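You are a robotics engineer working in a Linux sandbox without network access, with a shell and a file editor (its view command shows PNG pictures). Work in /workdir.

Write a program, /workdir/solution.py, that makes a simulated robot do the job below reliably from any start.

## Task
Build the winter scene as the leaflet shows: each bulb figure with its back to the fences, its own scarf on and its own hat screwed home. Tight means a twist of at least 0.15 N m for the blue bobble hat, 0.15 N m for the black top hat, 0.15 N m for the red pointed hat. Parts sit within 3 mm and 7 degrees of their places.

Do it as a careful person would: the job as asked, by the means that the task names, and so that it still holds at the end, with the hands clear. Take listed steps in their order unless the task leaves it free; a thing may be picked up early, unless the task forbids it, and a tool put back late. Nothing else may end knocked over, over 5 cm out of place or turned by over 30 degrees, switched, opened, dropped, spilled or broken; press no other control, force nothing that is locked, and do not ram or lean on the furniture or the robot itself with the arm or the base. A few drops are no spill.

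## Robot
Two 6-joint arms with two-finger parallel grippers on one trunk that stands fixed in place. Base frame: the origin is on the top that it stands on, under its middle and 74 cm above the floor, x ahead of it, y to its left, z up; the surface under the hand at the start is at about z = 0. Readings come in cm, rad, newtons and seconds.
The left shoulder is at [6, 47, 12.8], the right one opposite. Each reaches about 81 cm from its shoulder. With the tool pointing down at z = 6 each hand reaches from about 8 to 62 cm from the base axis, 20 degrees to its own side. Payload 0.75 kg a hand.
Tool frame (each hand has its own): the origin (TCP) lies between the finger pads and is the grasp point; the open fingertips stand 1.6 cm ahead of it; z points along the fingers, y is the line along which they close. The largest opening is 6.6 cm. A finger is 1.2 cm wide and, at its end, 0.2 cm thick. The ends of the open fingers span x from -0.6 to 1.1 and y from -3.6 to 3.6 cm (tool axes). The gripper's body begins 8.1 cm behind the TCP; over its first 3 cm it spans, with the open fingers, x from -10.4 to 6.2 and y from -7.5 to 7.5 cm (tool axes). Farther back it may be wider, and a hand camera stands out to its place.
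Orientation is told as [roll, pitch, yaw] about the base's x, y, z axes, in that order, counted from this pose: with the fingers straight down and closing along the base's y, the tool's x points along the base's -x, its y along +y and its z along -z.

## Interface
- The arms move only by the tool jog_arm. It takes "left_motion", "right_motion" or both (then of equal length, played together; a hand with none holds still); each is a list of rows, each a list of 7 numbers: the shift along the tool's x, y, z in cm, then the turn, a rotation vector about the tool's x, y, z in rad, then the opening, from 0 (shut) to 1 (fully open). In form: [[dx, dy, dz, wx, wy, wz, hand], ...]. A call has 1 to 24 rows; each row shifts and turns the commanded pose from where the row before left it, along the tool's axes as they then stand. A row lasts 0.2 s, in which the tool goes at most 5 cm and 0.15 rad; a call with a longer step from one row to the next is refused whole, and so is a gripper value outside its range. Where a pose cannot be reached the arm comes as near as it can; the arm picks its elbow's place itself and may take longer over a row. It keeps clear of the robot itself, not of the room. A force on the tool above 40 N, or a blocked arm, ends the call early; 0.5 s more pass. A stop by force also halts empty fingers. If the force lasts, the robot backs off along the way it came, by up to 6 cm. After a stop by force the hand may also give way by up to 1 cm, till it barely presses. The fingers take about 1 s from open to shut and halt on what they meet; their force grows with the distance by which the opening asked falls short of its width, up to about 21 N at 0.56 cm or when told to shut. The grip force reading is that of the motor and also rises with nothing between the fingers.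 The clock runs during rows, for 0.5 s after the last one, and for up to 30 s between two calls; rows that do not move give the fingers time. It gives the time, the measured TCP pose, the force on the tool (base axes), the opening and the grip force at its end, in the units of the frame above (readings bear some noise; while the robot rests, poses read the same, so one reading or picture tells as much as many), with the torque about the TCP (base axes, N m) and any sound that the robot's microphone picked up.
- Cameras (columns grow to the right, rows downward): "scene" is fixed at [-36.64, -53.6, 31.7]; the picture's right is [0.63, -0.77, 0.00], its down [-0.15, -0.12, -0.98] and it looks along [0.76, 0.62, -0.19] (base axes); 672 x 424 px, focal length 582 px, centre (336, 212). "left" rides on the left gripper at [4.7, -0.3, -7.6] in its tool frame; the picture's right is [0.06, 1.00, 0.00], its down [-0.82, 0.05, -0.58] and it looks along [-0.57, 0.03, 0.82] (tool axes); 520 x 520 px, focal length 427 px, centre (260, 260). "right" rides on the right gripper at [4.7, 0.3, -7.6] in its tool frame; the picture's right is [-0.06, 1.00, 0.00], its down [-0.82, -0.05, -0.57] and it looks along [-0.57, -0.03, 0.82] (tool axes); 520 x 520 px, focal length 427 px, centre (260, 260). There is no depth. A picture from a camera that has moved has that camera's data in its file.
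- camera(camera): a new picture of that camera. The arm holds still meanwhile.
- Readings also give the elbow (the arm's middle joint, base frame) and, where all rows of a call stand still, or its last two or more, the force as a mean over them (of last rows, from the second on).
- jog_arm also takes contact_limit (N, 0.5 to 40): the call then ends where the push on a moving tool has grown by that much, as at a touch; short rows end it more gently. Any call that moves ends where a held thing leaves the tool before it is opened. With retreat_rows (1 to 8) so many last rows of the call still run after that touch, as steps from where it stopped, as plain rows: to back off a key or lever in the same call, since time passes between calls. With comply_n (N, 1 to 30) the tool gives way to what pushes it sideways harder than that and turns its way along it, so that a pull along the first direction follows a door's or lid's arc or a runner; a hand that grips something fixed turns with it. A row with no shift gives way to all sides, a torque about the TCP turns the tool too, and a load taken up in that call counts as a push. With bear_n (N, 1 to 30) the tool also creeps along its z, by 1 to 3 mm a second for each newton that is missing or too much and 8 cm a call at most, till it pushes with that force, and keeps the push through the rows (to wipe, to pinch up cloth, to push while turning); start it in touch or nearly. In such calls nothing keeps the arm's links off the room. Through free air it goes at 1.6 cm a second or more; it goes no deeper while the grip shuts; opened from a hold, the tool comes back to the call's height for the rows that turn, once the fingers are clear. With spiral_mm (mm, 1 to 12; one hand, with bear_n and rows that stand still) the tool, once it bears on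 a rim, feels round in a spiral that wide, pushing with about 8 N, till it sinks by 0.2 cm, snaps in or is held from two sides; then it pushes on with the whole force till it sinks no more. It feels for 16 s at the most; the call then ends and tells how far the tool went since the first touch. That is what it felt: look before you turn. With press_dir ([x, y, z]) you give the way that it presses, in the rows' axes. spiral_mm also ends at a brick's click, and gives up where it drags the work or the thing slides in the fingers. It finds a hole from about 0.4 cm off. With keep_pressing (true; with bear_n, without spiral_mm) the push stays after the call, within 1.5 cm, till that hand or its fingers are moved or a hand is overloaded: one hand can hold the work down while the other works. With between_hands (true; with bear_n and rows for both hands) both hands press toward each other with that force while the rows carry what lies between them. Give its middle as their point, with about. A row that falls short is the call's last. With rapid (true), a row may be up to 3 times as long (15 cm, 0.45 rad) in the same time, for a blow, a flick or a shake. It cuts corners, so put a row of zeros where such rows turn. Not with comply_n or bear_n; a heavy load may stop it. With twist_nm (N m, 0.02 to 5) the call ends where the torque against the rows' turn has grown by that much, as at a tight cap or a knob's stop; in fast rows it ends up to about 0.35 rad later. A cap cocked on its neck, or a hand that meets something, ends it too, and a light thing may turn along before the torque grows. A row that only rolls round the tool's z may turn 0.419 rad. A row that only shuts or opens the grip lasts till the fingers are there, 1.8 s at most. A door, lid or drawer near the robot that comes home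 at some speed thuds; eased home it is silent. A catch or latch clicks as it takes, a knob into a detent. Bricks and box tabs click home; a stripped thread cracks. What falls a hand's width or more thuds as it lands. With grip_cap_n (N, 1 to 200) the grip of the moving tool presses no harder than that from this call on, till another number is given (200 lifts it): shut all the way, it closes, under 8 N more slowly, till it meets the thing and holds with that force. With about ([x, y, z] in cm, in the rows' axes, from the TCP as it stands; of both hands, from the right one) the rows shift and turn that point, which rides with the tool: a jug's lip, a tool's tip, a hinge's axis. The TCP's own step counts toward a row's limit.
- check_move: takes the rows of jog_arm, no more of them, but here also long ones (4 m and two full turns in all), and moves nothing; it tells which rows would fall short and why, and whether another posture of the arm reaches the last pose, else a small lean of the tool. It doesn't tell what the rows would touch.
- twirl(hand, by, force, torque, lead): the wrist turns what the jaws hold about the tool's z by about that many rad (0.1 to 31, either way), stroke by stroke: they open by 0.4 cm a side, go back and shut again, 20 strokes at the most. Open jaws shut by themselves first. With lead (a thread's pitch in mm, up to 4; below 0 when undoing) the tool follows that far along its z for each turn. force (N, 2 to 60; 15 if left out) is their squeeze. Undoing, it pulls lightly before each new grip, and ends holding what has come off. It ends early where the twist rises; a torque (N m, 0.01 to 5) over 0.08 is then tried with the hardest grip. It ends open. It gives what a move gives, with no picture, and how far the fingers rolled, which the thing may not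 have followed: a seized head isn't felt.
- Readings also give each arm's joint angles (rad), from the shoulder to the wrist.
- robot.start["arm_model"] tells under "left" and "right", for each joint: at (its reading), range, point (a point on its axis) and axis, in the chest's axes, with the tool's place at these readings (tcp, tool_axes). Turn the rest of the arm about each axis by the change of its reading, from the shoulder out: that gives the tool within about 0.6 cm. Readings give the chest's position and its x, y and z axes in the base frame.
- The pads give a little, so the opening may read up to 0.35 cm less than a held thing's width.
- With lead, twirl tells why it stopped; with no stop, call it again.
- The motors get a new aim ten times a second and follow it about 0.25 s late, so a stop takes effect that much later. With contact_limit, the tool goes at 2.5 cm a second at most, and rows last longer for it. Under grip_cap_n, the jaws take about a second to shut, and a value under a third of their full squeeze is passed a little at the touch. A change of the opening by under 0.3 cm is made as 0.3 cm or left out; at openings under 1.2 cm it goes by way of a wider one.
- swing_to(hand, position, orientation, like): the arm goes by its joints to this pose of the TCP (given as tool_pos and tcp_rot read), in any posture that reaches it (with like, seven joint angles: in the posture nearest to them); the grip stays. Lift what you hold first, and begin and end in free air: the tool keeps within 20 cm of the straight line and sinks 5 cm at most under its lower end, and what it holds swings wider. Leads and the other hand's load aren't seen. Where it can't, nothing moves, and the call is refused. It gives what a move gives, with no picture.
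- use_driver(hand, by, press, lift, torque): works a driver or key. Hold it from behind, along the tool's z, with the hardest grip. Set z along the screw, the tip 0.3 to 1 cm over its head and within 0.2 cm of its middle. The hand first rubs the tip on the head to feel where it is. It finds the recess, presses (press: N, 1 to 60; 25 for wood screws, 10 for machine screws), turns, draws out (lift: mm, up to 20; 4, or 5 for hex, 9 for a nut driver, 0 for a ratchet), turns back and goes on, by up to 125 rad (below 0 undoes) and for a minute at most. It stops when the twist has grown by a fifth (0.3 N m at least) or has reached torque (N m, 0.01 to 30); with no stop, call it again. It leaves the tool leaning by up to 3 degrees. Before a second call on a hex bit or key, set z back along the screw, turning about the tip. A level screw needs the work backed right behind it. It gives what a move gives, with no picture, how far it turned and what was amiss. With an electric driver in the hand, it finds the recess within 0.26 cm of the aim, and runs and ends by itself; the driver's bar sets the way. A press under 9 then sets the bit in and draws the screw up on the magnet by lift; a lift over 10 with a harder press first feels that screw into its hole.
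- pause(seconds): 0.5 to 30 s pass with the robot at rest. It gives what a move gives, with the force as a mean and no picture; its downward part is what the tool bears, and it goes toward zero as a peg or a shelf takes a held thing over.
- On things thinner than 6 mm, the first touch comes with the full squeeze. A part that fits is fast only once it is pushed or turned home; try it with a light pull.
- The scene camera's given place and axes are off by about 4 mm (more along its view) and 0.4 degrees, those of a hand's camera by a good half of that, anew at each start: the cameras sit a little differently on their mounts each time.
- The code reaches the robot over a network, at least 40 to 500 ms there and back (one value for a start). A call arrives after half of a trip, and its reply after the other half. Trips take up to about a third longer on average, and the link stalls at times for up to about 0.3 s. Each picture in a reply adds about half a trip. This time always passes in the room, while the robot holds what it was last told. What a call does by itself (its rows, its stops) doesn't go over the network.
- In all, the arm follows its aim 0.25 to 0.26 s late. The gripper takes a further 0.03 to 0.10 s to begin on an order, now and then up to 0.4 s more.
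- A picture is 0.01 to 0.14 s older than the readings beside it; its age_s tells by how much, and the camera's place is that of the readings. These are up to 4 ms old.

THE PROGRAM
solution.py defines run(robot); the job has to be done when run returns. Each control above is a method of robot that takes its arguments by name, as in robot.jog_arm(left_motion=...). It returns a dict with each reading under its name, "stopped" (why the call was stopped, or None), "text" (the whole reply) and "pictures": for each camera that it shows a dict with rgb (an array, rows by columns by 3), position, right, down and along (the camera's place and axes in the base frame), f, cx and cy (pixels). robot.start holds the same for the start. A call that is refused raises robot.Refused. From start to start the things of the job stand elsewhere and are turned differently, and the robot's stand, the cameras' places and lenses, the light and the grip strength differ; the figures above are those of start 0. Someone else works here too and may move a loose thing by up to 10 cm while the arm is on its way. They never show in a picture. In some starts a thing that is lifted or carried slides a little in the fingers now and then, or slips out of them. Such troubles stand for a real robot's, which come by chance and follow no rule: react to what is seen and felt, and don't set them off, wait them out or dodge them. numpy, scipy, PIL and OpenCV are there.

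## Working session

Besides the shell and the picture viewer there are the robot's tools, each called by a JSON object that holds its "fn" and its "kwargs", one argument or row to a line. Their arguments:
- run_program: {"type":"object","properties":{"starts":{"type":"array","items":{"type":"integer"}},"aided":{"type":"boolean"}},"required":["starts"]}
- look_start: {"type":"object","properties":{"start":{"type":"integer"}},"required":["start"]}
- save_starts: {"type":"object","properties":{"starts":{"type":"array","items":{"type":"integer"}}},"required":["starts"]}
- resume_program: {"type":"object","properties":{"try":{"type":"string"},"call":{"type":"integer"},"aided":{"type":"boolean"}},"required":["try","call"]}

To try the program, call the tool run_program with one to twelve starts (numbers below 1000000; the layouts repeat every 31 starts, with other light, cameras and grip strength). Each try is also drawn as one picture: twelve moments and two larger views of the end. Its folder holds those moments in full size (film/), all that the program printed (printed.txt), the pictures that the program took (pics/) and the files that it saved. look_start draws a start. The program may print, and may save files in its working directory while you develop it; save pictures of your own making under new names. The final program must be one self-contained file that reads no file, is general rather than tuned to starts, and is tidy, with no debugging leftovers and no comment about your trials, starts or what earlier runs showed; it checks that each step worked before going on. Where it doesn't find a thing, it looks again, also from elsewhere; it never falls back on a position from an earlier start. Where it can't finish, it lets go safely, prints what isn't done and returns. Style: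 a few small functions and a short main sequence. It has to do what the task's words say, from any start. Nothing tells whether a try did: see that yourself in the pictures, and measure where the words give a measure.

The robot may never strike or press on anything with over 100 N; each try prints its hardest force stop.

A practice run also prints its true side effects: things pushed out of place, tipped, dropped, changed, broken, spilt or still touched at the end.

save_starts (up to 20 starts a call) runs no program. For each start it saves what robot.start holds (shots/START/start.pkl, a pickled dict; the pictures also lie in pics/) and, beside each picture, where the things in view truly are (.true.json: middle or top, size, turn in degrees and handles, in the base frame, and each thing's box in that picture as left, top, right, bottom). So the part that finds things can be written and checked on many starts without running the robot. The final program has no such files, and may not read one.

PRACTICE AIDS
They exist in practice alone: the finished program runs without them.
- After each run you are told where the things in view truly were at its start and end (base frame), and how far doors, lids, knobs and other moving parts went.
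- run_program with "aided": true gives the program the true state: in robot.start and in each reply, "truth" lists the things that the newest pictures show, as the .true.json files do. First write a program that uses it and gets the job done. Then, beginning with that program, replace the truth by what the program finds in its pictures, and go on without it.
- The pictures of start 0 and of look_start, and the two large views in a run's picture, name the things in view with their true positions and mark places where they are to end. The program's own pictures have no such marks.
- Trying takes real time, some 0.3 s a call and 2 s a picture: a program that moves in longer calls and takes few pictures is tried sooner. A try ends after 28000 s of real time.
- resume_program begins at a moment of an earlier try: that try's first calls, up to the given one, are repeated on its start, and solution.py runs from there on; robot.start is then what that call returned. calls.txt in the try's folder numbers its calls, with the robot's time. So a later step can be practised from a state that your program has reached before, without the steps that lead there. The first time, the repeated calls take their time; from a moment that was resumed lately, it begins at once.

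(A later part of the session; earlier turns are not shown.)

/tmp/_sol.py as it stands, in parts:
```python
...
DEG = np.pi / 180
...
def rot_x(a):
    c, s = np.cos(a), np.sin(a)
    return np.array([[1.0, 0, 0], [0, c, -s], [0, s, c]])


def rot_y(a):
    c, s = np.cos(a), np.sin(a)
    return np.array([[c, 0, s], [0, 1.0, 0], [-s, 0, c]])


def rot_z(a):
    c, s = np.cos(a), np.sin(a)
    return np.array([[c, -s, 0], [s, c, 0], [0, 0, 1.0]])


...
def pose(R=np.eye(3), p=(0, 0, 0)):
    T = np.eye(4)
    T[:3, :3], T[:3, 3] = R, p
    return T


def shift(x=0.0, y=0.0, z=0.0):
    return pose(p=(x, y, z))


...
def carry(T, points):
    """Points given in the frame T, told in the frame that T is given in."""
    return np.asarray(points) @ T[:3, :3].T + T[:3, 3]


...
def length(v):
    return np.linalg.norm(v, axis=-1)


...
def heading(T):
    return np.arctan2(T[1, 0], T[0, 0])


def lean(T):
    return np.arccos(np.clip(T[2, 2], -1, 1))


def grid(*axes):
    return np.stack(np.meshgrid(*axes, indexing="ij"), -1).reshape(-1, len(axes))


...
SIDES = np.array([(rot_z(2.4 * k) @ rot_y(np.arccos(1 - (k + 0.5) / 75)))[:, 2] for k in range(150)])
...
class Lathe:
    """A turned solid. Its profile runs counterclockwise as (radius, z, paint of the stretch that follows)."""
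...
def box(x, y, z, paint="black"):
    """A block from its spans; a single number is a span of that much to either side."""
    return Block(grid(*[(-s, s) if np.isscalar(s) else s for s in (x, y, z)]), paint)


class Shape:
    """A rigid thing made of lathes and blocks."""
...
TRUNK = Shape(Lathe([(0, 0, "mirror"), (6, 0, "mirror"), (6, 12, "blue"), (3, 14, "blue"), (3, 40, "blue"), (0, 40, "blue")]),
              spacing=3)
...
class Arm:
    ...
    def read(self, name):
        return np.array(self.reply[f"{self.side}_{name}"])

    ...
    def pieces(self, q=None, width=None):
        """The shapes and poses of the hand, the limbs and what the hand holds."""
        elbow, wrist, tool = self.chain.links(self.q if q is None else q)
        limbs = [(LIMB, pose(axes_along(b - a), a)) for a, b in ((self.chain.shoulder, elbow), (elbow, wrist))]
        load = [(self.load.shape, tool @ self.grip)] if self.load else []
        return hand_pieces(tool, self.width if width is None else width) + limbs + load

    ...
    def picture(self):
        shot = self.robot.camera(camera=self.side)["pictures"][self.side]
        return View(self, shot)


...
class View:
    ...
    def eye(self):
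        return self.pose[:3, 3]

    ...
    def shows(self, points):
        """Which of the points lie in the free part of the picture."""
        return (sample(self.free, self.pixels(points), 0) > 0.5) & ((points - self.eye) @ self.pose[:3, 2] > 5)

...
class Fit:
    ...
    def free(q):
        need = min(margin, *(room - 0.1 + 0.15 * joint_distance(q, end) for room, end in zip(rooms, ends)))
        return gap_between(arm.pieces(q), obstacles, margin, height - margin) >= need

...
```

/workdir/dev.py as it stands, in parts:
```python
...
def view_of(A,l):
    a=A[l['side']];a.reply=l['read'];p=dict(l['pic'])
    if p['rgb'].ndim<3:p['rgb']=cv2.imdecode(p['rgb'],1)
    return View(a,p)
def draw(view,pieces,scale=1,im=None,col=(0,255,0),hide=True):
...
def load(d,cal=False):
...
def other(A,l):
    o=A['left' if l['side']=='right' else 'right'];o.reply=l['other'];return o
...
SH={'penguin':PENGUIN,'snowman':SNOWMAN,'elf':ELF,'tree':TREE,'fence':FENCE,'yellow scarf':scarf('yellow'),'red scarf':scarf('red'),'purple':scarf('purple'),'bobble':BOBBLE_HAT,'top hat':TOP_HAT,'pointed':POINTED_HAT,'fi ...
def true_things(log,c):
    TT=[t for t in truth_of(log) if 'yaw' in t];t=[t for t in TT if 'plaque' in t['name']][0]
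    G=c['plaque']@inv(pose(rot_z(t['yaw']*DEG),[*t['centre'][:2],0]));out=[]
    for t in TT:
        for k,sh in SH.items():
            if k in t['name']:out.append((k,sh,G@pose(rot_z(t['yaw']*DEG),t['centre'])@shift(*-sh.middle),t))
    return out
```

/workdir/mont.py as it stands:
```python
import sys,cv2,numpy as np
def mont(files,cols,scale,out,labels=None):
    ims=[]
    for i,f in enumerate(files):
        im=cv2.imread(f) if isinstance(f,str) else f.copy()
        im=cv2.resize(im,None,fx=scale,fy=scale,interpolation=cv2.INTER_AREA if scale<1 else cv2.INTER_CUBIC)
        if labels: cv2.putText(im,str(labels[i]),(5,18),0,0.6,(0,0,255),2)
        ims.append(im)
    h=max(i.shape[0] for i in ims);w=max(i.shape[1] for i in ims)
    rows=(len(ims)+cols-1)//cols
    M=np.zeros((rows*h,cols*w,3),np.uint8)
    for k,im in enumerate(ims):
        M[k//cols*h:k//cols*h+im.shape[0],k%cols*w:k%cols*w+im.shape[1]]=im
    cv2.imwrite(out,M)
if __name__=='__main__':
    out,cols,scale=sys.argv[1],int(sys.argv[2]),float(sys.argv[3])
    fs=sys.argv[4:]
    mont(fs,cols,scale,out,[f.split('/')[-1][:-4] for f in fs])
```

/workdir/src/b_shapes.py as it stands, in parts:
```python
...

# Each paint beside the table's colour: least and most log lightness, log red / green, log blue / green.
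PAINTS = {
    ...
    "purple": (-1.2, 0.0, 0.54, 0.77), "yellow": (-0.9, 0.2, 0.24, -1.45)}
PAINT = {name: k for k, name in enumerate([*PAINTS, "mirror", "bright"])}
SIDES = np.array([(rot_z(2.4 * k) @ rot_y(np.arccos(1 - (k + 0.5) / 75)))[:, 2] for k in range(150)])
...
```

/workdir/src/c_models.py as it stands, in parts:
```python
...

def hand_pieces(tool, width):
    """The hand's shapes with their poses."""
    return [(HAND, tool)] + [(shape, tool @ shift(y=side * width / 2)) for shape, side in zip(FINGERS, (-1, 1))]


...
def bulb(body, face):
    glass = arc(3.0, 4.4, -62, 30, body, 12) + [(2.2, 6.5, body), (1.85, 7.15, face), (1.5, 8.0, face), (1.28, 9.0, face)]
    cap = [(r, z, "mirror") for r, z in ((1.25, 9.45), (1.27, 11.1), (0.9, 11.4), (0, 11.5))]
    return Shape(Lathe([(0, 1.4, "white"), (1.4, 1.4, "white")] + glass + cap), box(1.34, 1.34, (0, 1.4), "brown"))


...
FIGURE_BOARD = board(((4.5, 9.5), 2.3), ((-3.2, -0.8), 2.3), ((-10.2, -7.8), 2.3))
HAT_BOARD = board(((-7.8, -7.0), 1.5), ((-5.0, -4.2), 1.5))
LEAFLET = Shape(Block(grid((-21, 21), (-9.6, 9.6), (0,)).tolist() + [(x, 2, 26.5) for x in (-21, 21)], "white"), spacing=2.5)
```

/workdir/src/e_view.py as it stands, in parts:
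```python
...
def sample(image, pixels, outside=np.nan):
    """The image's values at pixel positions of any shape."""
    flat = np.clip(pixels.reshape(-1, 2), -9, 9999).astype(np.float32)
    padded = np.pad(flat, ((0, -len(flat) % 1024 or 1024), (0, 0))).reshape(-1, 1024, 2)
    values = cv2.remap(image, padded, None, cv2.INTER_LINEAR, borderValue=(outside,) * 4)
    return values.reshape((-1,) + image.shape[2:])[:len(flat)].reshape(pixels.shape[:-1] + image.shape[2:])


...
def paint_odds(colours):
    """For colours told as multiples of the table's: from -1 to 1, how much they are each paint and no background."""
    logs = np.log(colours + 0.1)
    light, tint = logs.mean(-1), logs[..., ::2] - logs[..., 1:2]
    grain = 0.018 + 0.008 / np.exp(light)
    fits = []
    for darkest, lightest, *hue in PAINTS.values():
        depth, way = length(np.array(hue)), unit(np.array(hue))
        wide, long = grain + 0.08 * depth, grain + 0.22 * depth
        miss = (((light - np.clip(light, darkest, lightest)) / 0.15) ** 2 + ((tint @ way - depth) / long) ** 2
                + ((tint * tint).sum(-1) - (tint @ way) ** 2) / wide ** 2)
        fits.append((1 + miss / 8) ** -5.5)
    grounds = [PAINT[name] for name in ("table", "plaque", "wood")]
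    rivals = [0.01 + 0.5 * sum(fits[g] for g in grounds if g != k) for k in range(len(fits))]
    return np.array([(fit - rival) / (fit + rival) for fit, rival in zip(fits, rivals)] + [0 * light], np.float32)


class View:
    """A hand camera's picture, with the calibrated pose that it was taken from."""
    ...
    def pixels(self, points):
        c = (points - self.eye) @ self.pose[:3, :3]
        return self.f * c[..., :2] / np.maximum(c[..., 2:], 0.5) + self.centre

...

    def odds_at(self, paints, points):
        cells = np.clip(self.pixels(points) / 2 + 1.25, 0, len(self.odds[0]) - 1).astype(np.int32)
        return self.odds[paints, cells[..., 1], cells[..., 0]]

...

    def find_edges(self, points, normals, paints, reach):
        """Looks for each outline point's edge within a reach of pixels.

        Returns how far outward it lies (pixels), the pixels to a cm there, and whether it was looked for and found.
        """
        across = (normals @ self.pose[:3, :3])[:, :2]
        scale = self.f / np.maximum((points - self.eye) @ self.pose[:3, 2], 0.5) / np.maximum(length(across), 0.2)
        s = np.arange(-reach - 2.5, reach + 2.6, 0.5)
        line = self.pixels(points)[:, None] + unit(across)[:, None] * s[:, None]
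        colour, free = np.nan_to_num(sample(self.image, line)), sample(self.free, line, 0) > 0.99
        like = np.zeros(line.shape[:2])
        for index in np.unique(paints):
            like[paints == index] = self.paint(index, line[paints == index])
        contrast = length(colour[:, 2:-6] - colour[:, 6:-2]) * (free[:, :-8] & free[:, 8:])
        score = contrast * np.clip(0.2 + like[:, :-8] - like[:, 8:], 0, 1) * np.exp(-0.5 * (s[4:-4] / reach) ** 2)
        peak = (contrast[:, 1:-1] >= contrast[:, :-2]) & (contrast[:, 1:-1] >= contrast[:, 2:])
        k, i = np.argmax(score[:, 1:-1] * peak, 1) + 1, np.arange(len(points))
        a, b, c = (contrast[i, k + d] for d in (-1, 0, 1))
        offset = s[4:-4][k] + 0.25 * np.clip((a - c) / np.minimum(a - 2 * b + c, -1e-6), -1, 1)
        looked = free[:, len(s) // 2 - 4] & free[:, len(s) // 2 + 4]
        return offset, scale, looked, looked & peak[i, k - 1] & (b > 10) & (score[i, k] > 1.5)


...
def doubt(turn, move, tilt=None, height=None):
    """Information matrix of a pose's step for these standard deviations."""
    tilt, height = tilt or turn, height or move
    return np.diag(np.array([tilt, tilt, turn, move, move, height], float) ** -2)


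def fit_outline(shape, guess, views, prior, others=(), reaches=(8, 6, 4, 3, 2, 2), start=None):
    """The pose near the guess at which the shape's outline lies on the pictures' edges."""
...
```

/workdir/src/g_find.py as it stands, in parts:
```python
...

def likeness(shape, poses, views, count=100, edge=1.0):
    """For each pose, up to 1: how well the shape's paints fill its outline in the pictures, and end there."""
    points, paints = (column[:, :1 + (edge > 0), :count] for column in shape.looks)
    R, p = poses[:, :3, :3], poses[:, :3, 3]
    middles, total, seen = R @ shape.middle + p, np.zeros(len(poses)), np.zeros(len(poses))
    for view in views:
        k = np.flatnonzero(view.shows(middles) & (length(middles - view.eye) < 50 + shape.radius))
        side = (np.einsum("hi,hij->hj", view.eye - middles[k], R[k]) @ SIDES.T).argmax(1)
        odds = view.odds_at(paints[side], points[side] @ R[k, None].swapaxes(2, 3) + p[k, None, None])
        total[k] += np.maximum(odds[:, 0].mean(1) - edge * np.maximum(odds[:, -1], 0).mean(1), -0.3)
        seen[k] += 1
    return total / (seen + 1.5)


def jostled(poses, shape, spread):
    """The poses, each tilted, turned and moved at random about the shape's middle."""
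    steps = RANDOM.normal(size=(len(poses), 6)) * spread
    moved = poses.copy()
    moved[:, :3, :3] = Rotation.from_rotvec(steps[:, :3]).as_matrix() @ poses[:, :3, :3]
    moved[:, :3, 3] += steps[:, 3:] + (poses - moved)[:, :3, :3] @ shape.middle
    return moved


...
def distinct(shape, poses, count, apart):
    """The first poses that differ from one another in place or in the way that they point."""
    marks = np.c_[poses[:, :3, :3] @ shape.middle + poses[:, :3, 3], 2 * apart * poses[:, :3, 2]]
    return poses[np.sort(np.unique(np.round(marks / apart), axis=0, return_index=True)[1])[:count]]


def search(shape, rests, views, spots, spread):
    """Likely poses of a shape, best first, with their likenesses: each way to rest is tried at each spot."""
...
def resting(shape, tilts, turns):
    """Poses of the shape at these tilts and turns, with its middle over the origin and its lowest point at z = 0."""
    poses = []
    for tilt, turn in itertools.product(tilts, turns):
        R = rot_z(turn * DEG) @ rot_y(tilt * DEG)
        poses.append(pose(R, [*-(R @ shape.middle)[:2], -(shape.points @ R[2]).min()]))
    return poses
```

View /workdir/v/a.png

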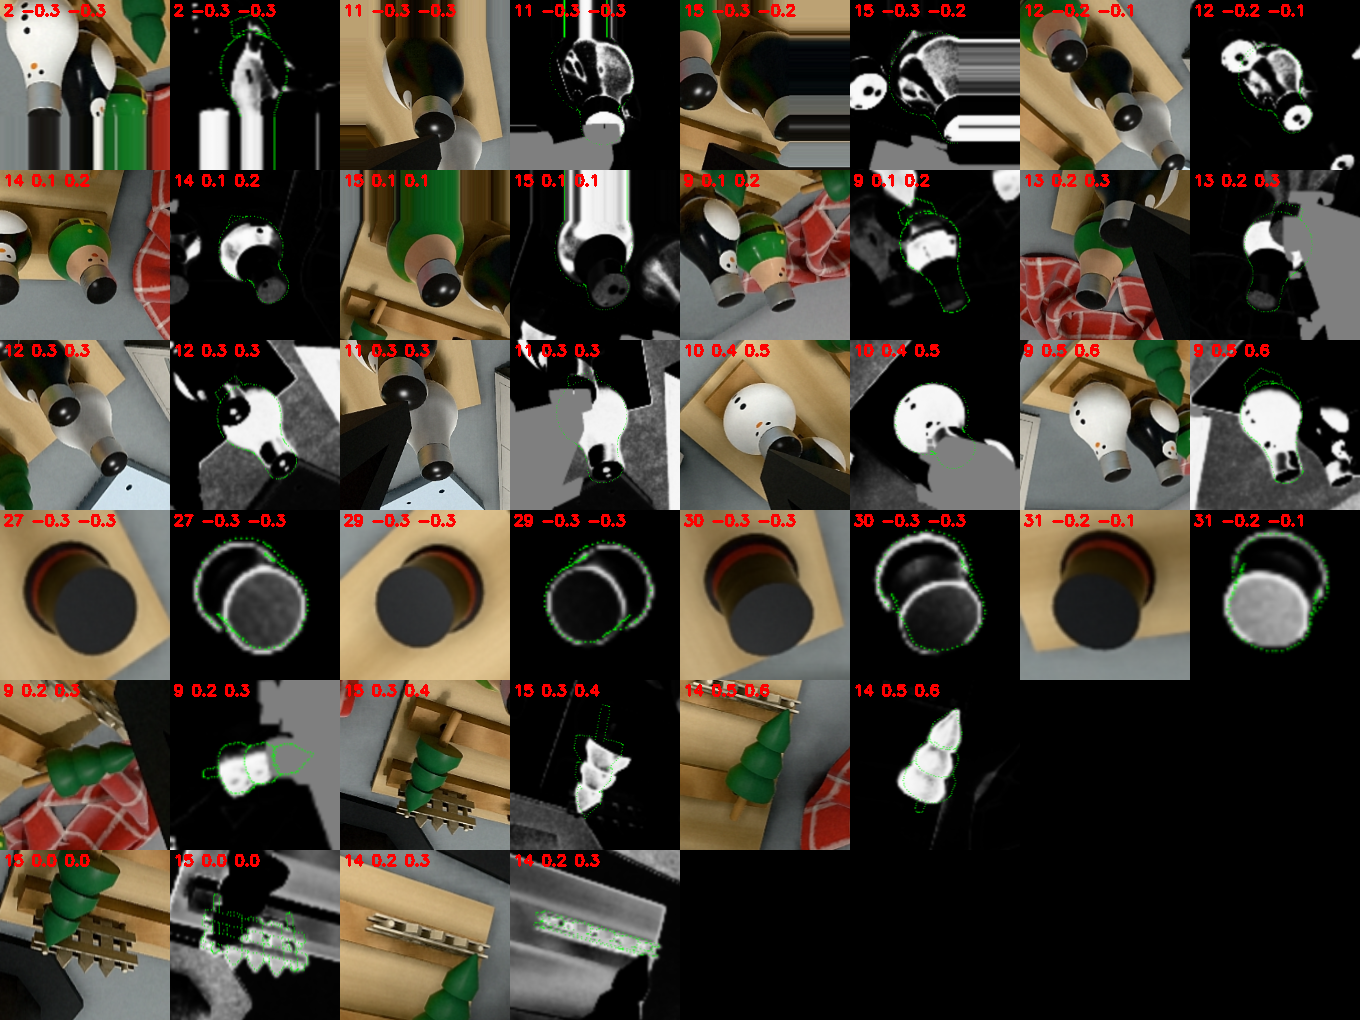

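```bash
cd /workdir && python3 - <<'E'
s=open('src/b_shapes.py').read()
a=s.index('# Each paint beside');b=s.index('PAINT = {')
s=s[:a]+'''# Each paint beside the table's colour: least and most log lightness, log red / green, log blue / green, their spread.
PAINTS = {
    "table": (-0.65, 0.22, 0.0, 0.0, 0.02), "plaque": (0.1, 0.8, -0.035, 0.04, 0.02), "wood": (-0.4, 0.45, 0.2, -0.35, 0.05),
    "white": (-0.25, 0.8, 0.06, -0.04, 0.03), "black": (-2.4, -0.85, 0.12, -0.2, 0.17), "stick": (-1.1, 0.0, 0.17, -0.29, 0.05),
    "brown": (-1.5, 0.0, 0.33, -0.68, 0.08), "skin": (-0.6, 0.25, 0.29, -0.28, 0.05), "leaf": (-1.9, -0.6, -0.75, -0.85, 0.16),
    "green": (-1.7, -0.4, -0.85, -1.0, 0.2), "red": (-1.6, -0.1, 1.2, -0.4, 0.16), "blue": (-1.1, 0.0, -0.7, 0.56, 0.12),
    "purple": (-1.4, 0.0, 0.54, 0.72, 0.14), "yellow": (-0.9, 0.2, 0.24, -1.45, 0.12)}
'''+s[b:]
open('src/b_shapes.py','w').write(s)
s=open('src/c_models.py').read()
s=s.replace('''cap = [(r, z, "mirror") for r, z in ((1.25, 9.45), (1.27, 11.1), (0.9, 11.4), (0, 11.5))]''','''cap = [(1.25, 9.45, "mirror"), (1.27, 11.1, "black"), (0.9, 11.4, "black"), (0, 11.5, "black")]''')
open('src/c_models.py','w').write(s)
s=open('src/e_view.py').read()
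s=s.replace('''    grain = 0.018 + 0.008 / np.exp(light)
''','''    grain = 0.006 / np.exp(light)
''').replace("*hue in PAINTS","*hue, spread in PAINTS").replace("wide, long = grain + 0.08 * depth, grain + 0.22 * depth","wide, long = grain + spread, grain + spread + 0.14 * depth")
open('src/e_view.py','w').write(s)
E
cp exp/f1.py _c.py; python3 _c.py 14,8,4,12,0 | awk '{print}' | cut -c1-100
```

```text
14 penguin rank 0 err 0.3 tilt 103/104 yaw 169/72 score 0.37 false 0.29 2.4s
14 snowman rank 0 err 0.1 tilt 6/0 yaw -9/0 score 0.43 false 0.40 1.2s
14 elf rank 0 err 0.3 tilt 99/104 yaw 118/86 score 0.36 false 0.00 1.0s
14 tree rank 1 err 0.4 tilt 6/0 yaw -2/86 score 0.49 false 0.33 1.6s
14 tree rank 0 err 0.3 tilt 2/0 yaw 5/90 score 0.52 false 0.33 1.6s
14 fence rank 0 err 1.6 tilt 0/0 yaw 90/-90 score 0.18 false 0.10 0.9s
14 fence rank 1 err 0.8 tilt 4/0 yaw 91/-90 score 0.18 false 0.10 0.9s
14 yellow scarf rank 0 err 0.2 tilt 9/0 yaw 1/90 score 0.49 false 0.17 0.3s
14 red scarf rank 0 err 0.2 tilt 4/0 yaw 9/90 score 0.62 false 0.15 0.3s
14 purple rank 0 err 0.2 tilt 4/0 yaw 6/90 score 0.50 false 0.00 0.3s
14 bobble rank 0 err 0.2 tilt 7/0 yaw 17/164 score 0.47 false 0.13 0.9s
14 top hat rank 0 err 0.2 tilt 5/18 yaw -8/117 score 0.56 false 0.28 1.0s
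14 pointed rank 0 err 0.3 tilt 109/109 yaw -46/-160 score 0.51 false 0.23 1.0s
14 figure b rank 0 err 0.2 tilt 0/0 yaw 90/-90 score 0.35 false 0.27 0.6s
14 hat board rank 2 err 2.3 tilt 0/0 yaw -75/-90 score 0.22 false 0.34 0.6s
14 leaflet rank 1 err 1.6 tilt 0/0 yaw -86/-90 score 0.26 false 0.26 0.5s
8 penguin rank 5 err 1.1 tilt 2/0 yaw 20/-86 score 0.25 false 0.35 1.8s
8 snowman rank 0 err 0.2 tilt 2/0 yaw -2/4 score 0.46 false 0.33 0.9s
8 elf rank 0 err 0.3 tilt 3/0 yaw 6/-86 score 0.39 false 0.08 0.7s
8 tree rank 1 err 0.3 tilt 73/71 yaw -142/-151 score 0.34 false 0.12 1.2s
8 tree rank 0 err 0.5 tilt 15/0 yaw 5/94 score 0.43 false 0.12 1.2s
8 fence rank 2 err 0.5 tilt 5/3 yaw 101/-86 score 0.09 false 0.13 0.6s
8 fence rank 0 err 0.5 tilt 12/0 yaw 95/-86 score 0.17 false 0.13 0.6s
8 yellow scarf rank 0 err 0.4 tilt 6/0 yaw -20/94 score 0.55 false 0.24 0.2s
8 red scarf rank 0 err 0.2 tilt 3/0 yaw 9/94 score 0.66 false 0.27 0.2s
8 purple rank 0 err 0.3 tilt 5/0 yaw 9/94 score 0.44 false 0.00 0.1s
8 bobble rank 0 err 0.2 tilt 3/0 yaw -17/40 score 0.56 false 0.07 0.7s
8 top hat rank 0 err 0.4 tilt 8/0 yaw 5/88 score 0.37 false 0.28 0.7s
8 pointed rank 0 err 0.3 tilt 108/109 yaw -82/172 score 0.53 false 0.22 0.8s
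8 figure b rank 2 err 0.9 tilt 0/0 yaw 15/-86 score 0.16 false 0.34 0.4s
8 hat board rank 0 err 0.5 tilt 0/0 yaw 98/-86 score 0.29 false 0.23 0.4s
8 leaflet rank 0 err 0.5 tilt 0/0 yaw -89/-89 score 0.33 false 0.31 0.3s
4 penguin rank 9 err 0.3 tilt 1/0 yaw -11/-89 score 0.24 false 0.36 1.8s
4 snowman rank 1 err 0.1 tilt 2/0 yaw -4/1 score 0.38 false 0.40 1.0s
4 elf rank 0 err 0.3 tilt 102/104 yaw -158/-88 score 0.45 false 0.00 0.8s
4 tree rank 0 err 0.4 tilt 1/0 yaw -11/85 score 0.51 false 0.25 1.4s
4 tree rank 1 err 0.3 tilt 1/0 yaw 22/24 score 0.45 false 0.25 1.4s
4 fence rank 6 err 1.7 tilt 7/0 yaw 90/-89 score 0.14 false 0.17 0.6s
4 fence rank 0 err 43.1 tilt 9/0 yaw 71/-89 score 0.17 false 0.17 0.6s
4 yellow scarf rank 0 err 0.3 tilt 1/0 yaw -11/90 score 0.50 false 0.21 0.2s
4 red scarf rank 0 err 0.1 tilt 1/0 yaw 1/90 score 0.60 false 0.30 0.2s
4 purple rank 0 err 0.2 tilt 4/0 yaw -2/90 score 0.50 false 0.00 0.1s
4 bobble rank 0 err 0.2 tilt 2/0 yaw 12/-92 score 0.51 false 0.08 0.7s
4 top hat rank 2 err 1.2 tilt 8/0 yaw -9/56 score 0.25 false 0.26 0.7s
4 pointed rank 0 err 0.1 tilt 108/109 yaw 133/21 score 0.56 false 0.23 0.8s
4 figure b rank 3 err 1.0 tilt 0/0 yaw -179/-89 score 0.10 false 0.29 0.4s
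4 hat board rank 0 err 1.6 tilt 0/0 yaw 9/-90 score 0.25 false 0.21 0.3s
4 leaflet rank 0 err 0.5 tilt 0/0 yaw -88/-90 score 0.29 false 0.25 0.3s
12 penguin rank 0 err 85.0 tilt 15/0 yaw 20/-90 score 0.37 false 0.37 1.8s
12 snowman rank 0 err 0.5 tilt 4/0 yaw -1/0 score 0.43 false 0.32 1.0s
12 elf rank 0 err 0.5 tilt 1/0 yaw -5/-90 score 0.28 false 0.08 0.7s
12 tree rank 0 err 0.5 tilt 2/0 yaw 7/118 score 0.42 false 0.12 1.2s
12 tree rank 1 err 0.4 tilt 100/101 yaw -42/-93 score 0.33 false 0.12 1.2s
12 fence rank 2 err 0.6 tilt 3/0 yaw 92/-90 score 0.15 false 0.19 0.6s
12 fence rank 0 err 34.6 tilt 13/0 yaw 145/-90 score 0.19 false 0.19 0.6s
12 yellow scarf rank 0 err 0.4 tilt 6/0 yaw -2/90 score 0.63 false 0.23 0.2s
12 red scarf rank 0 err 0.2 tilt 0/0 yaw -11/90 score 0.66 false 0.23 0.2s
12 purple rank 0 err 0.2 tilt 4/0 yaw 16/90 score 0.45 false 0.00 0.1s
12 bobble rank 0 err 0.4 tilt 14/16 yaw 8/-7 score 0.57 false 0.00 0.7s
12 top hat rank 0 err 0.2 tilt 8/0 yaw 15/138 score 0.45 false 0.24 0.7s
12 pointed rank 0 err 0.6 tilt 110/109 yaw 108/14 score 0.45 false 0.24 0.7s
12 figure b rank 0 err 0.5 tilt 0/0 yaw 89/-90 score 0.34 false 0.32 0.3s
12 hat board rank 0 err 1.4 tilt 0/0 yaw -1/-90 score 0.29 false 0.22 0.3s
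12 leaflet rank 0 err 1.1 tilt 0/0 yaw -92/-91 score 0.29 false 0.24 0.3s
0 penguin rank 0 err 85.5 tilt 1/0 yaw 27/-89 score 0.28 false 0.28 1.7s
0 snowman rank 0 err 0.2 tilt 7/0 yaw -5/1 score 0.39 false 0.37 0.8s
0 elf rank 0 err 0.4 tilt 1/0 yaw -1/-89 score 0.33 false 0.06 0.6s
0 tree rank 1 err 0.3 tilt 0/0 yaw 2/1 score 0.33 false 0.00 1.2s
0 tree rank 0 err 0.4 tilt 7/0 yaw 10/91 score 0.50 false 0.00 1.2s
0 fence rank 0 err 0.6 tilt 9/0 yaw 89/-89 score 0.31 false 0.15 0.7s
0 fence rank 2 err 1.9 tilt 16/0 yaw 96/-89 score 0.27 false 0.15 0.7s
0 yellow scarf rank 0 err 0.4 tilt 1/0 yaw -4/90 score 0.65 false 0.25 0.2s
0 red scarf rank 0 err 0.1 tilt 6/0 yaw 21/90 score 0.66 false 0.22 0.2s
0 purple rank 0 err 0.3 tilt 7/0 yaw 19/90 score 0.49 false 0.00 0.1s
0 bobble rank 0 err 0.4 tilt 5/0 yaw 3/-9 score 0.52 false 0.06 0.7s
0 top hat rank 0 err 0.3 tilt 11/14 yaw 8/83 score 0.68 false 0.26 0.8s
0 pointed rank 0 err 0.2 tilt 107/109 yaw 173/80 score 0.52 false 0.18 0.8s
0 figure b rank 1 err 0.6 tilt 0/0 yaw 92/-89 score 0.26 false 0.27 0.4s
0 hat board rank 0 err 0.9 tilt 0/0 yaw 0/-90 score 0.33 false 0.26 0.4s
0 leaflet rank 0 err 1.2 tilt 0/0 yaw -91/-90 score 0.30 false 0.22 0.3s
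```

```bash
cd /workdir && python3 - <<'E'
from dev import *
A,log,c=load('data/14',True);V=[view_of(A,l) for l in log]
B=Shape(Lathe([(0,0,'black'),(11,0,'black'),(11,2,'black'),(6.5,2,'black'),(6.5,14,'black'),(0,14,'black')]),spacing=1.5)
ims=[]
for v in V:
    for s in(1,-1):
        if v.shows(np.array([[9,47*s,4.]]))[0]: ims.append(draw(v,[(B,shift(6,47*s)),(TRUNK,np.eye(4))],hide=False))
print(len(ims));mont(ims[:3],3,1,'v/a.png')
E
```

```text
7
```

View /workdir/v/a.png

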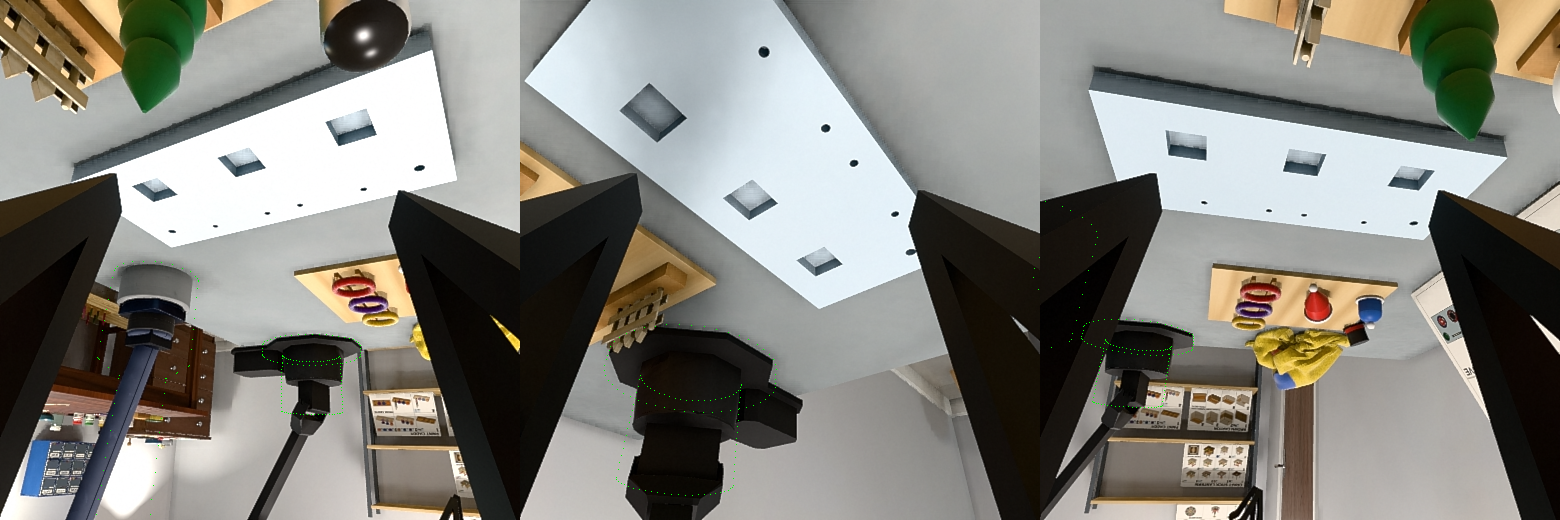

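```bash
cd /workdir && python3 - <<'E'
s=open('src/c_models.py').read()
s=s.replace('''

def hand_pieces''','''ARM_BASE = Shape(Lathe([(r, z, "black") for r, z in ((0, 0), (11.5, 0), (11.5, 2), (7, 2), (7, 14), (0, 14))]),
                 box((-19, 0), 6, (0, 7)), spacing=3)


def hand_pieces''',1)
open('src/c_models.py','w').write(s)
s=open('src/e_view.py').read()
a=s.index('    def odds_at');b=s.index('    def find_edges')
s=s[:a]+'''    def cells(self, points):
        """Where the points lie in the flattened maps of the odds."""
        size = len(self.odds[0])
        cells = np.clip(self.pixels(points) / 2 + 1.25, 0, size - 1).astype(np.int32)
        return cells[..., 1] * size + cells[..., 0]

    def unexplained(self, pieces):
        """A map like those of the odds that is 1 where the picture shows the room, and none of these pieces."""
        mask = np.pad(self.free[::2, ::2], 1)
        for shape, T in pieces:
            points = carry(T, shape.points + 0.15 * shape.normals)
            points = points[(points - self.eye) @ self.pose[:3, 2] > 3]
            if len(points):
                cv2.fillConvexPoly(mask, cv2.convexHull((self.pixels(points) / 2 + 1.25).astype(np.int32)), 0)
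        return mask

    def shows(self, points):
        """Which of the points lie in the free part of the picture."""
        return (sample(self.free, self.pixels(points), 0) > 0.5) & ((points - self.eye) @ self.pose[:3, 2] > 5)

'''+s[b:]
open('src/e_view.py','w').write(s)
s=open('src/g_find.py').read()
a=s.index('def likeness');b=s.index('def jostled')
s=s[:a]+'''def likeness(shape, poses, views, count=100, edge=1.0):
    """For each pose, up to 1: how well the shape's paints fill its outline in the views, and end there.

    Each view comes with a mask of what counts in it.
    """
    points, paints = (column[:, :1 + (edge > 0), :count] for column in shape.looks)
    R, p = poses[:, :3, :3], poses[:, :3, 3]
    middles, total, seen = R @ shape.middle + p, np.zeros(len(poses)), np.zeros(len(poses))
    for view, mask in views:
        k = np.flatnonzero(view.shows(middles) & (length(middles - view.eye) < 50 + shape.radius))
        side = (np.einsum("hi,hij->hj", view.eye - middles[k], R[k]) @ SIDES.T).argmax(1)
        cells = view.cells(points[side] @ R[k, None].swapaxes(2, 3) + p[k, None, None])
        counts = mask.take(cells)
        odds = view.odds.take(cells + paints[side] * mask.size)
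        inside, beside = (odds[:, 0] * counts[:, 0]).mean(1), (np.maximum(odds[:, -1], 0) * counts[:, -1]).sum(1)
        share = counts[:, 0].mean(1)
        total[k] += np.maximum(inside - edge * share * (beside + 2) / (counts[:, -1].sum(1) + 4), -0.3)
        seen[k] += share
    return total / (seen + 1.2)


'''+s[b:]
s=s.replace("R = rot_z(turn * DEG) @ rot_y(tilt * DEG)","R = rot_z(turn * DEG) @ rot_x(tilt * DEG)")
s+='''

@dataclass(eq=False)
class Thing:
    """Something on the table; tilts are those at which it may lie, and a fixture is large and always stands flat."""
    name: str
    shape: Shape
    tilts: tuple = ()
    round: bool = True
    fixture: bool = False
    pose: np.ndarray = None

    @property
    def middle(self):
        return carry(self.pose, self.shape.middle)


def find(thing, views, others, near=None, reach=12.0):
    """The thing's likeliest poses, each as (merit, likeness, fit); the other pieces are known to be something else."""
    shape = thing.shape
    step, heights = (3, (0,)) if thing.fixture else (1.4, (0.2, 1.2))
    spots = grid(np.arange(12, 68, step), np.arange(-52, 62, step), heights)
    if near is not None:
        spots = spots[length(spots[:, :2] - near[:2]) < reach]
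    rests = resting(shape, (0,), (0,) if thing.round else range(0, 360, 15)) + resting(shape, thing.tilts, range(0, 360, 30))
    spread = np.array([0, 0, 0.08, 1, 1, 0] if thing.fixture else [0.08, 0.08, 0.15, 0.4, 0.4, 0.4])
    masked = [(view, view.unexplained(others + view.robot)) for view in views]
    poses, _ = search(shape, rests, masked, spots, spread)
    found = []
    for T in distinct(shape, poses, 3, 5 * spread[3]):
        middle = carry(T, shape.middle)
        best = sorted((v for v in views if v.shows(middle[None])[0]), key=lambda v: length(v.eye - middle))[:5]
        if best:
            prior = doubt(0.05, 1, 0.001, 0.02) if thing.fixture else doubt(0.2, 0.5)
            fit = fit_outline(shape, T, best, prior, others, (8, 6, 4, 3, 2))
            like = likeness(shape, fit.pose[None], masked)[0]
            found.append((like + fit.support * min(1, fit.count / 100), like, fit))
    return sorted(found, key=lambda entry: -entry[0])
'''
open('src/g_find.py','w').write(s)
s=open('dev.py').read()
s=s.replace("    return View(a,p)","    v=View(a,p);o=other(A,l);v.robot=o.pieces()+a.pieces()[3:5]+[(ARM_BASE,shift(6,y)) for y in(47,-47)];return v")
open('dev.py','w').write(s)
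E
cat > exp/f4.py <<'E'
from dev import *
def things():
    return [Thing('leaflet',LEAFLET,(),False,True),Thing('hat board',HAT_BOARD,(),False,True),Thing('figure b',FIGURE_BOARD,(),False,True)]+[Thing(k,SH[k],t,k!='fence') for k,t in
     (('red scarf',()),('purple',()),('yellow scarf',()),('bobble',(100,)),('pointed',(108,)),('tree',(75,102)),('tree',(75,102)),('elf',(104,)),('snowman',(104,)),('penguin',(104,)),('top hat',(97,)),('fence',(90,)),('fence',(90,)))]
for d in sys.argv[1].split(','):
    A,log,c=load('data/'+d,True);V=[view_of(A,l) for l in log];TT=true_things(log,c);TH=things();t0=time.time()
    for th in TH:
        if len(sys.argv)>2 and th.name not in sys.argv[2:]+['leaflet']:continue
        oth=[(o.shape,o.pose) for o in TH if o.pose is not None and o is not th and 'b'!=o.name.split(' ')[-1][0]or o.pose is not None and o.name=='bobble']
        F=find(th,V,oth);th.pose=F[0][2].pose
        tr=[(carry(T,sh.middle),t) for k,sh,T,t in TT if k==th.name]
        e=[min(length(carry(f[2].pose,th.shape.middle)-m) for m,_ in tr) for f in F];t=min(tr,key=lambda x:length(x[0]-th.middle))[1]
        false=[f for f,x in zip(F,e) if x>4]
        print(d,'%-12s'%th.name,'err %.1f'%e[0],'tilt %.0f/%.0f'%(lean(th.pose)/DEG,t['tilt']),'' if th.round else 'yaw %.0f/%.0f'%(heading(th.pose)/DEG,t['yaw']),'like %.2f sup %.2f n %d'%(F[0][1],F[0][2].support,F[0][2].count),'| false %.2f %.2f %d'%(false[0][1],false[0][2].support,false[0][2].count) if false else '')
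    print('%.0fs'%(time.time()-t0))
E
cp exp/f4.py _c.py; python3 _c.py 14,8,4
```

```text
14 leaflet      err 0.2 tilt 0/0 yaw 90/-90 like 0.19 sup 0.40 n 160 | false 0.21 0.15 52
14 hat board    err 59.9 tilt 0/0 yaw 90/-90 like 0.41 sup 0.33 n 305 | false 0.41 0.33 305
14 figure b     err 60.0 tilt 0/0 yaw 90/-90 like 0.49 sup 0.38 n 348 | false 0.49 0.38 348
14 red scarf    err 0.2 tilt 4/0  like 0.66 sup 0.67 n 323 | false 0.26 0.31 140
14 purple       err 0.2 tilt 4/0  like 0.58 sup 0.78 n 339 | false -0.03 0.48 32
14 yellow scarf err 0.2 tilt 1/0  like 0.57 sup 0.58 n 199 | false 0.11 0.53 153
14 bobble       err 0.8 tilt 81/0  like 0.32 sup 0.38 n 181 
14 pointed      err 0.2 tilt 109/109  like 0.58 sup 0.82 n 499 | false 0.17 0.37 152
14 tree         err 0.1 tilt 1/0  like 0.50 sup 0.67 n 556 
14 tree         err 0.1 tilt 2/0  like 0.52 sup 0.55 n 412 | false 0.33 0.29 181
14 elf          err 0.2 tilt 105/104  like 0.33 sup 0.62 n 397 
14 snowman      err 0.1 tilt 1/0  like 0.45 sup 0.75 n 340 
14 penguin      err 0.2 tilt 104/104  like 0.34 sup 0.54 n 419 
14 top hat      err 0.2 tilt 19/18  like 0.56 sup 0.73 n 347 
14 fence        err 0.2 tilt 1/0 yaw 90/-90 like 0.15 sup 0.60 n 892 | false -0.01 0.23 84
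14 fence        err 83.4 tilt 24/0 yaw -21/-90 like 0.04 sup 0.15 n 160 | false 0.04 0.15 160
21s
8 leaflet      err 0.3 tilt 0/0 yaw -89/-89 like 0.23 sup 0.43 n 173 | false 0.06 0.30 76
8 hat board    err 60.3 tilt 0/0 yaw 95/-86 like 0.29 sup 0.41 n 259 | false 0.29 0.41 259
8 figure b     err 60.3 tilt 0/0 yaw -86/-86 like 0.44 sup 0.39 n 355 | false 0.44 0.39 355
8 red scarf    err 0.2 tilt 3/0  like 0.69 sup 0.59 n 292 | false 0.23 0.42 137
8 purple       err 0.1 tilt 1/0  like 0.58 sup 0.71 n 261 | false 0.00 0.36 129
8 yellow scarf err 0.2 tilt 1/0  like 0.63 sup 0.66 n 302 | false 0.03 0.57 153
8 bobble       err 0.2 tilt 1/0  like 0.63 sup 0.78 n 391 
8 pointed      err 0.3 tilt 110/109  like 0.56 sup 0.76 n 399 | false 0.24 0.32 152
8 tree         err 0.2 tilt 71/71  like 0.38 sup 0.66 n 523 
8 tree         err 0.1 tilt 0/0  like 0.42 sup 0.58 n 410 
8 elf          err 0.2 tilt 0/0  like 0.43 sup 0.71 n 491 | false 0.07 0.50 30
8 snowman      err 0.2 tilt 0/0  like 0.42 sup 0.75 n 582 
8 penguin      err 0.2 tilt 0/0  like 0.27 sup 0.59 n 310 
8 top hat      err 0.2 tilt 2/0  like 0.40 sup 0.73 n 347 | false 0.18 0.15 21
8 fence        err 0.3 tilt 3/3 yaw -86/-86 like 0.15 sup 0.57 n 614 | false -0.01 0.15 191
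8 fence        err 0.7 tilt 6/0 yaw 93/-86 like 0.13 sup 0.50 n 642 | false 0.06 0.26 116
17s
4 leaflet      err 0.3 tilt 0/0 yaw 90/-90 like 0.25 sup 0.46 n 167 | false 0.30 0.16 66
4 hat board    err 5.1 tilt 0/0 yaw 18/-90 like 0.15 sup 0.18 n 169 | false 0.15 0.18 169
4 figure b     err 62.4 tilt 0/0 yaw -90/-89 like 0.34 sup 0.46 n 529 | false 0.34 0.46 529
4 red scarf    err 0.2 tilt 4/0  like 0.66 sup 0.68 n 284 | false 0.28 0.43 184
4 purple       err 0.2 tilt 2/0  like 0.52 sup 0.78 n 388 | false 0.00 0.64 7
4 yellow scarf err 0.3 tilt 2/0  like 0.56 sup 0.69 n 299 | false 0.22 0.58 251
4 bobble       err 0.2 tilt 0/0  like 0.54 sup 0.84 n 516 
4 pointed      err 0.1 tilt 109/109  like 0.46 sup 0.78 n 484 | false 0.22 0.30 143
4 tree         err 0.1 tilt 1/0  like 0.53 sup 0.61 n 413 
4 tree         err 0.1 tilt 1/0  like 0.44 sup 0.63 n 469 | false 0.17 0.34 269
4 elf          err 0.1 tilt 105/104  like 0.45 sup 0.71 n 575 
4 snowman      err 0.1 tilt 0/0  like 0.31 sup 0.73 n 518 
4 penguin      err 4.5 tilt 105/0  like 0.20 sup 0.26 n 142 | false 0.20 0.26 142
4 top hat      err 0.2 tilt 3/0  like 0.32 sup 0.68 n 289 | false 0.24 0.39 93
4 fence        err 0.1 tilt 0/0 yaw -89/-89 like 0.10 sup 0.59 n 776 | false 0.11 0.31 45
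4 fence        err 0.6 tilt 1/0 yaw -90/-89 like 0.13 sup 0.45 n 593 | false 0.13 0.18 80
17s
```

```bash
cd /workdir && cat exp/t1.py | head -40; python3 - <<'E'
from dev import *
for r in('11','12'):
    A,log,c=load(r,True);print([(i,l['tag'],l['side'][0]) for i,l in enumerate(log) if l['tag']!='cal'],A['left'].table_colour)
E
```

```text
def run(robot):
    h=H(robot);L,R=h.L,h.R
    def show(a,b,name,off,dist=17):
        g=1 if a is L else -1
        P=np.array([33,12.*g,20+off])
        h.go(a,shift(z=max(0,24-a.tool[2,3]))@a.tool)
        for k,yaw in enumerate((0,-45,-90,-135,90)):
            if not h.go(a,P,hand_axes(g*yaw*DEG)):continue
            if k==0:h.pic(a,name+' own')
            h.view(b,P-[0,0,off],dist,hand_axes(g*80*DEG,-57*DEG),name,row=170) if k==0 else (a.jog([np.zeros(6)]*2),h.pic(b,name))
            print(name,yaw,a.tool[:3,3],[(t['centre'],t['yaw'],t['tilt']) for t in h.log[-1]['truth'] if name in t['name'] and t['centre'][2]>12])
        h.go(a,P+[0,0,9],hand_axes(0))
        h.view(b,P-[0,0,off-7],dist,hand_axes(g*80*DEG,-85*DEG),name+' under',row=170)
        h.park(b)
    def back(a,T):
        h.go(a,shift(z=12)@T);h.line(a,shift(z=2.5)@T,3,3);a.settle(shift(z=2.5)@T,T)
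        h.line(a,shift(z=.1)@T,.4,contact_limit=12);print('back',step_between(T,a.tool)[3:],a.read('force'))
        a.set_opening(a.width+1.5);h.line(a,shift(z=10)@T,1);h.go(a,shift(z=max(0,24-a.tool[2,3]))@a.tool)
    h.view(L,[37,37,0],35,hand_axes(0,10*DEG),'board')
    for name,k,dz,yaw,off in(('penguin',0,4.6,0,6),('snowman',0,4.6,0,6),('elf',0,4.6,0,6),('tree',0,2.5,0,4),('fence',0,2.4,90,3)):
        T=pose(hand_axes(yaw*DEG),h.c(name,k)+[0,0,dz])@shift(x=-.25)
        h.pick(L,T,4.5);show(L,R,name,off,20 if off>5 else 17);back(L,T)
    h.park(L)
    h.view(R,[37,-22,0],35,hand_axes(0,10*DEG),'board')
    for name,dz,off in(('top hat',.9,2),('red scarf',1.1,2)):
        T=pose(hand_axes(0),h.c(name)+[0,0,dz])@shift(x=-.3)
        h.pick(R,T);show(R,L,name,off,15);back(R,T)
    h.done()
[(16, 'board', 'l'), (17, 'penguin own', 'l'), (18, 'penguin', 'r'), (19, 'penguin', 'r'), (20, 'penguin', 'r'), (21, 'penguin', 'r'), (22, 'penguin', 'r'), (23, 'penguin under', 'r'), (24, 'snowman own', 'l'), (25, 'snowman', 'r'), (26, 'snowman', 'r'), (27, 'snowman', 'r'), (28, 'snowman', 'r'), (29, 'snowman', 'r'), (30, 'snowman under', 'r'), (31, 'elf own', 'l'), (32, 'elf', 'r'), (33, 'elf', 'r'), (34, 'elf', 'r'), (35, 'elf', 'r'), (36, 'elf', 'r'), (37, 'elf under', 'r'), (38, 'tree own', 'l'), (39, 'tree', 'r'), (40, 'tree', 'r'), (41, 'tree', 'r'), (42, 'tree', 'r'), (43, 'tree', 'r'), (44, 'tree under', 'r'), (45, 'fence own', 'l'), (46, 'fence', 'r'), (47, 'fence', 'r'), (48, 'fence', 'r'), (49, 'fence', 'r'), (50, 'fence', 'r'), (51, 'fence under', 'r'), (52, 'board', 'r'), (53, 'top hat own', 'r'), (54, 'top hat', 'l'), (55, 'top hat', 'l'), (56, 'top hat', 'l'), (57, 'top hat', 'l'), (58, 'top hat', 'l'), (59, 'top hat under', 'l'), (60, 'red scarf own', 'r'), (61, 'red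 scarf', 'l'), (62, 'red scarf', 'l'), (63, 'red scarf', 'l'), (64, 'red scarf', 'l'), (65, 'red scarf', 'l'), (66, 'red scarf under', 'l')] [144.91 150.26 148.06]
[(0, 'board', 'r'), (1, 'board', 'r'), (2, 'board', 'r'), (3, 'board', 'r'), (4, 'blue b', 'r'), (5, 'blue b', 'r'), (6, 'pointed', 'r'), (7, 'pointed', 'r'), (8, 'pointed', 'r'), (9, 'top hat', 'r'), (10, 'top hat', 'r'), (11, 'top hat', 'r'), (12, 'blue b own', 'r'), (13, 'blue b', 'l'), (14, 'blue b', 'l'), (15, 'blue b', 'l'), (16, 'blue b', 'l'), (17, 'blue b under', 'l'), (18, 'top hat own', 'r'), (19, 'top hat', 'l'), (20, 'top hat', 'l'), (21, 'top hat', 'l'), (22, 'top hat', 'l'), (23, 'top hat under', 'l'), (24, 'red scarf own', 'r'), (25, 'red scarf', 'l'), (26, 'red scarf', 'l'), (27, 'red scarf', 'l'), (28, 'red scarf', 'l'), (29, 'red scarf under', 'l'), (30, 'board', 'l'), (31, 'board', 'l'), (32, 'board', 'l'), (33, 'board', 'l'), (34, 'leaflet', 'l'), (35, 'leaflet', 'r')] [135. 143. 143.]
```

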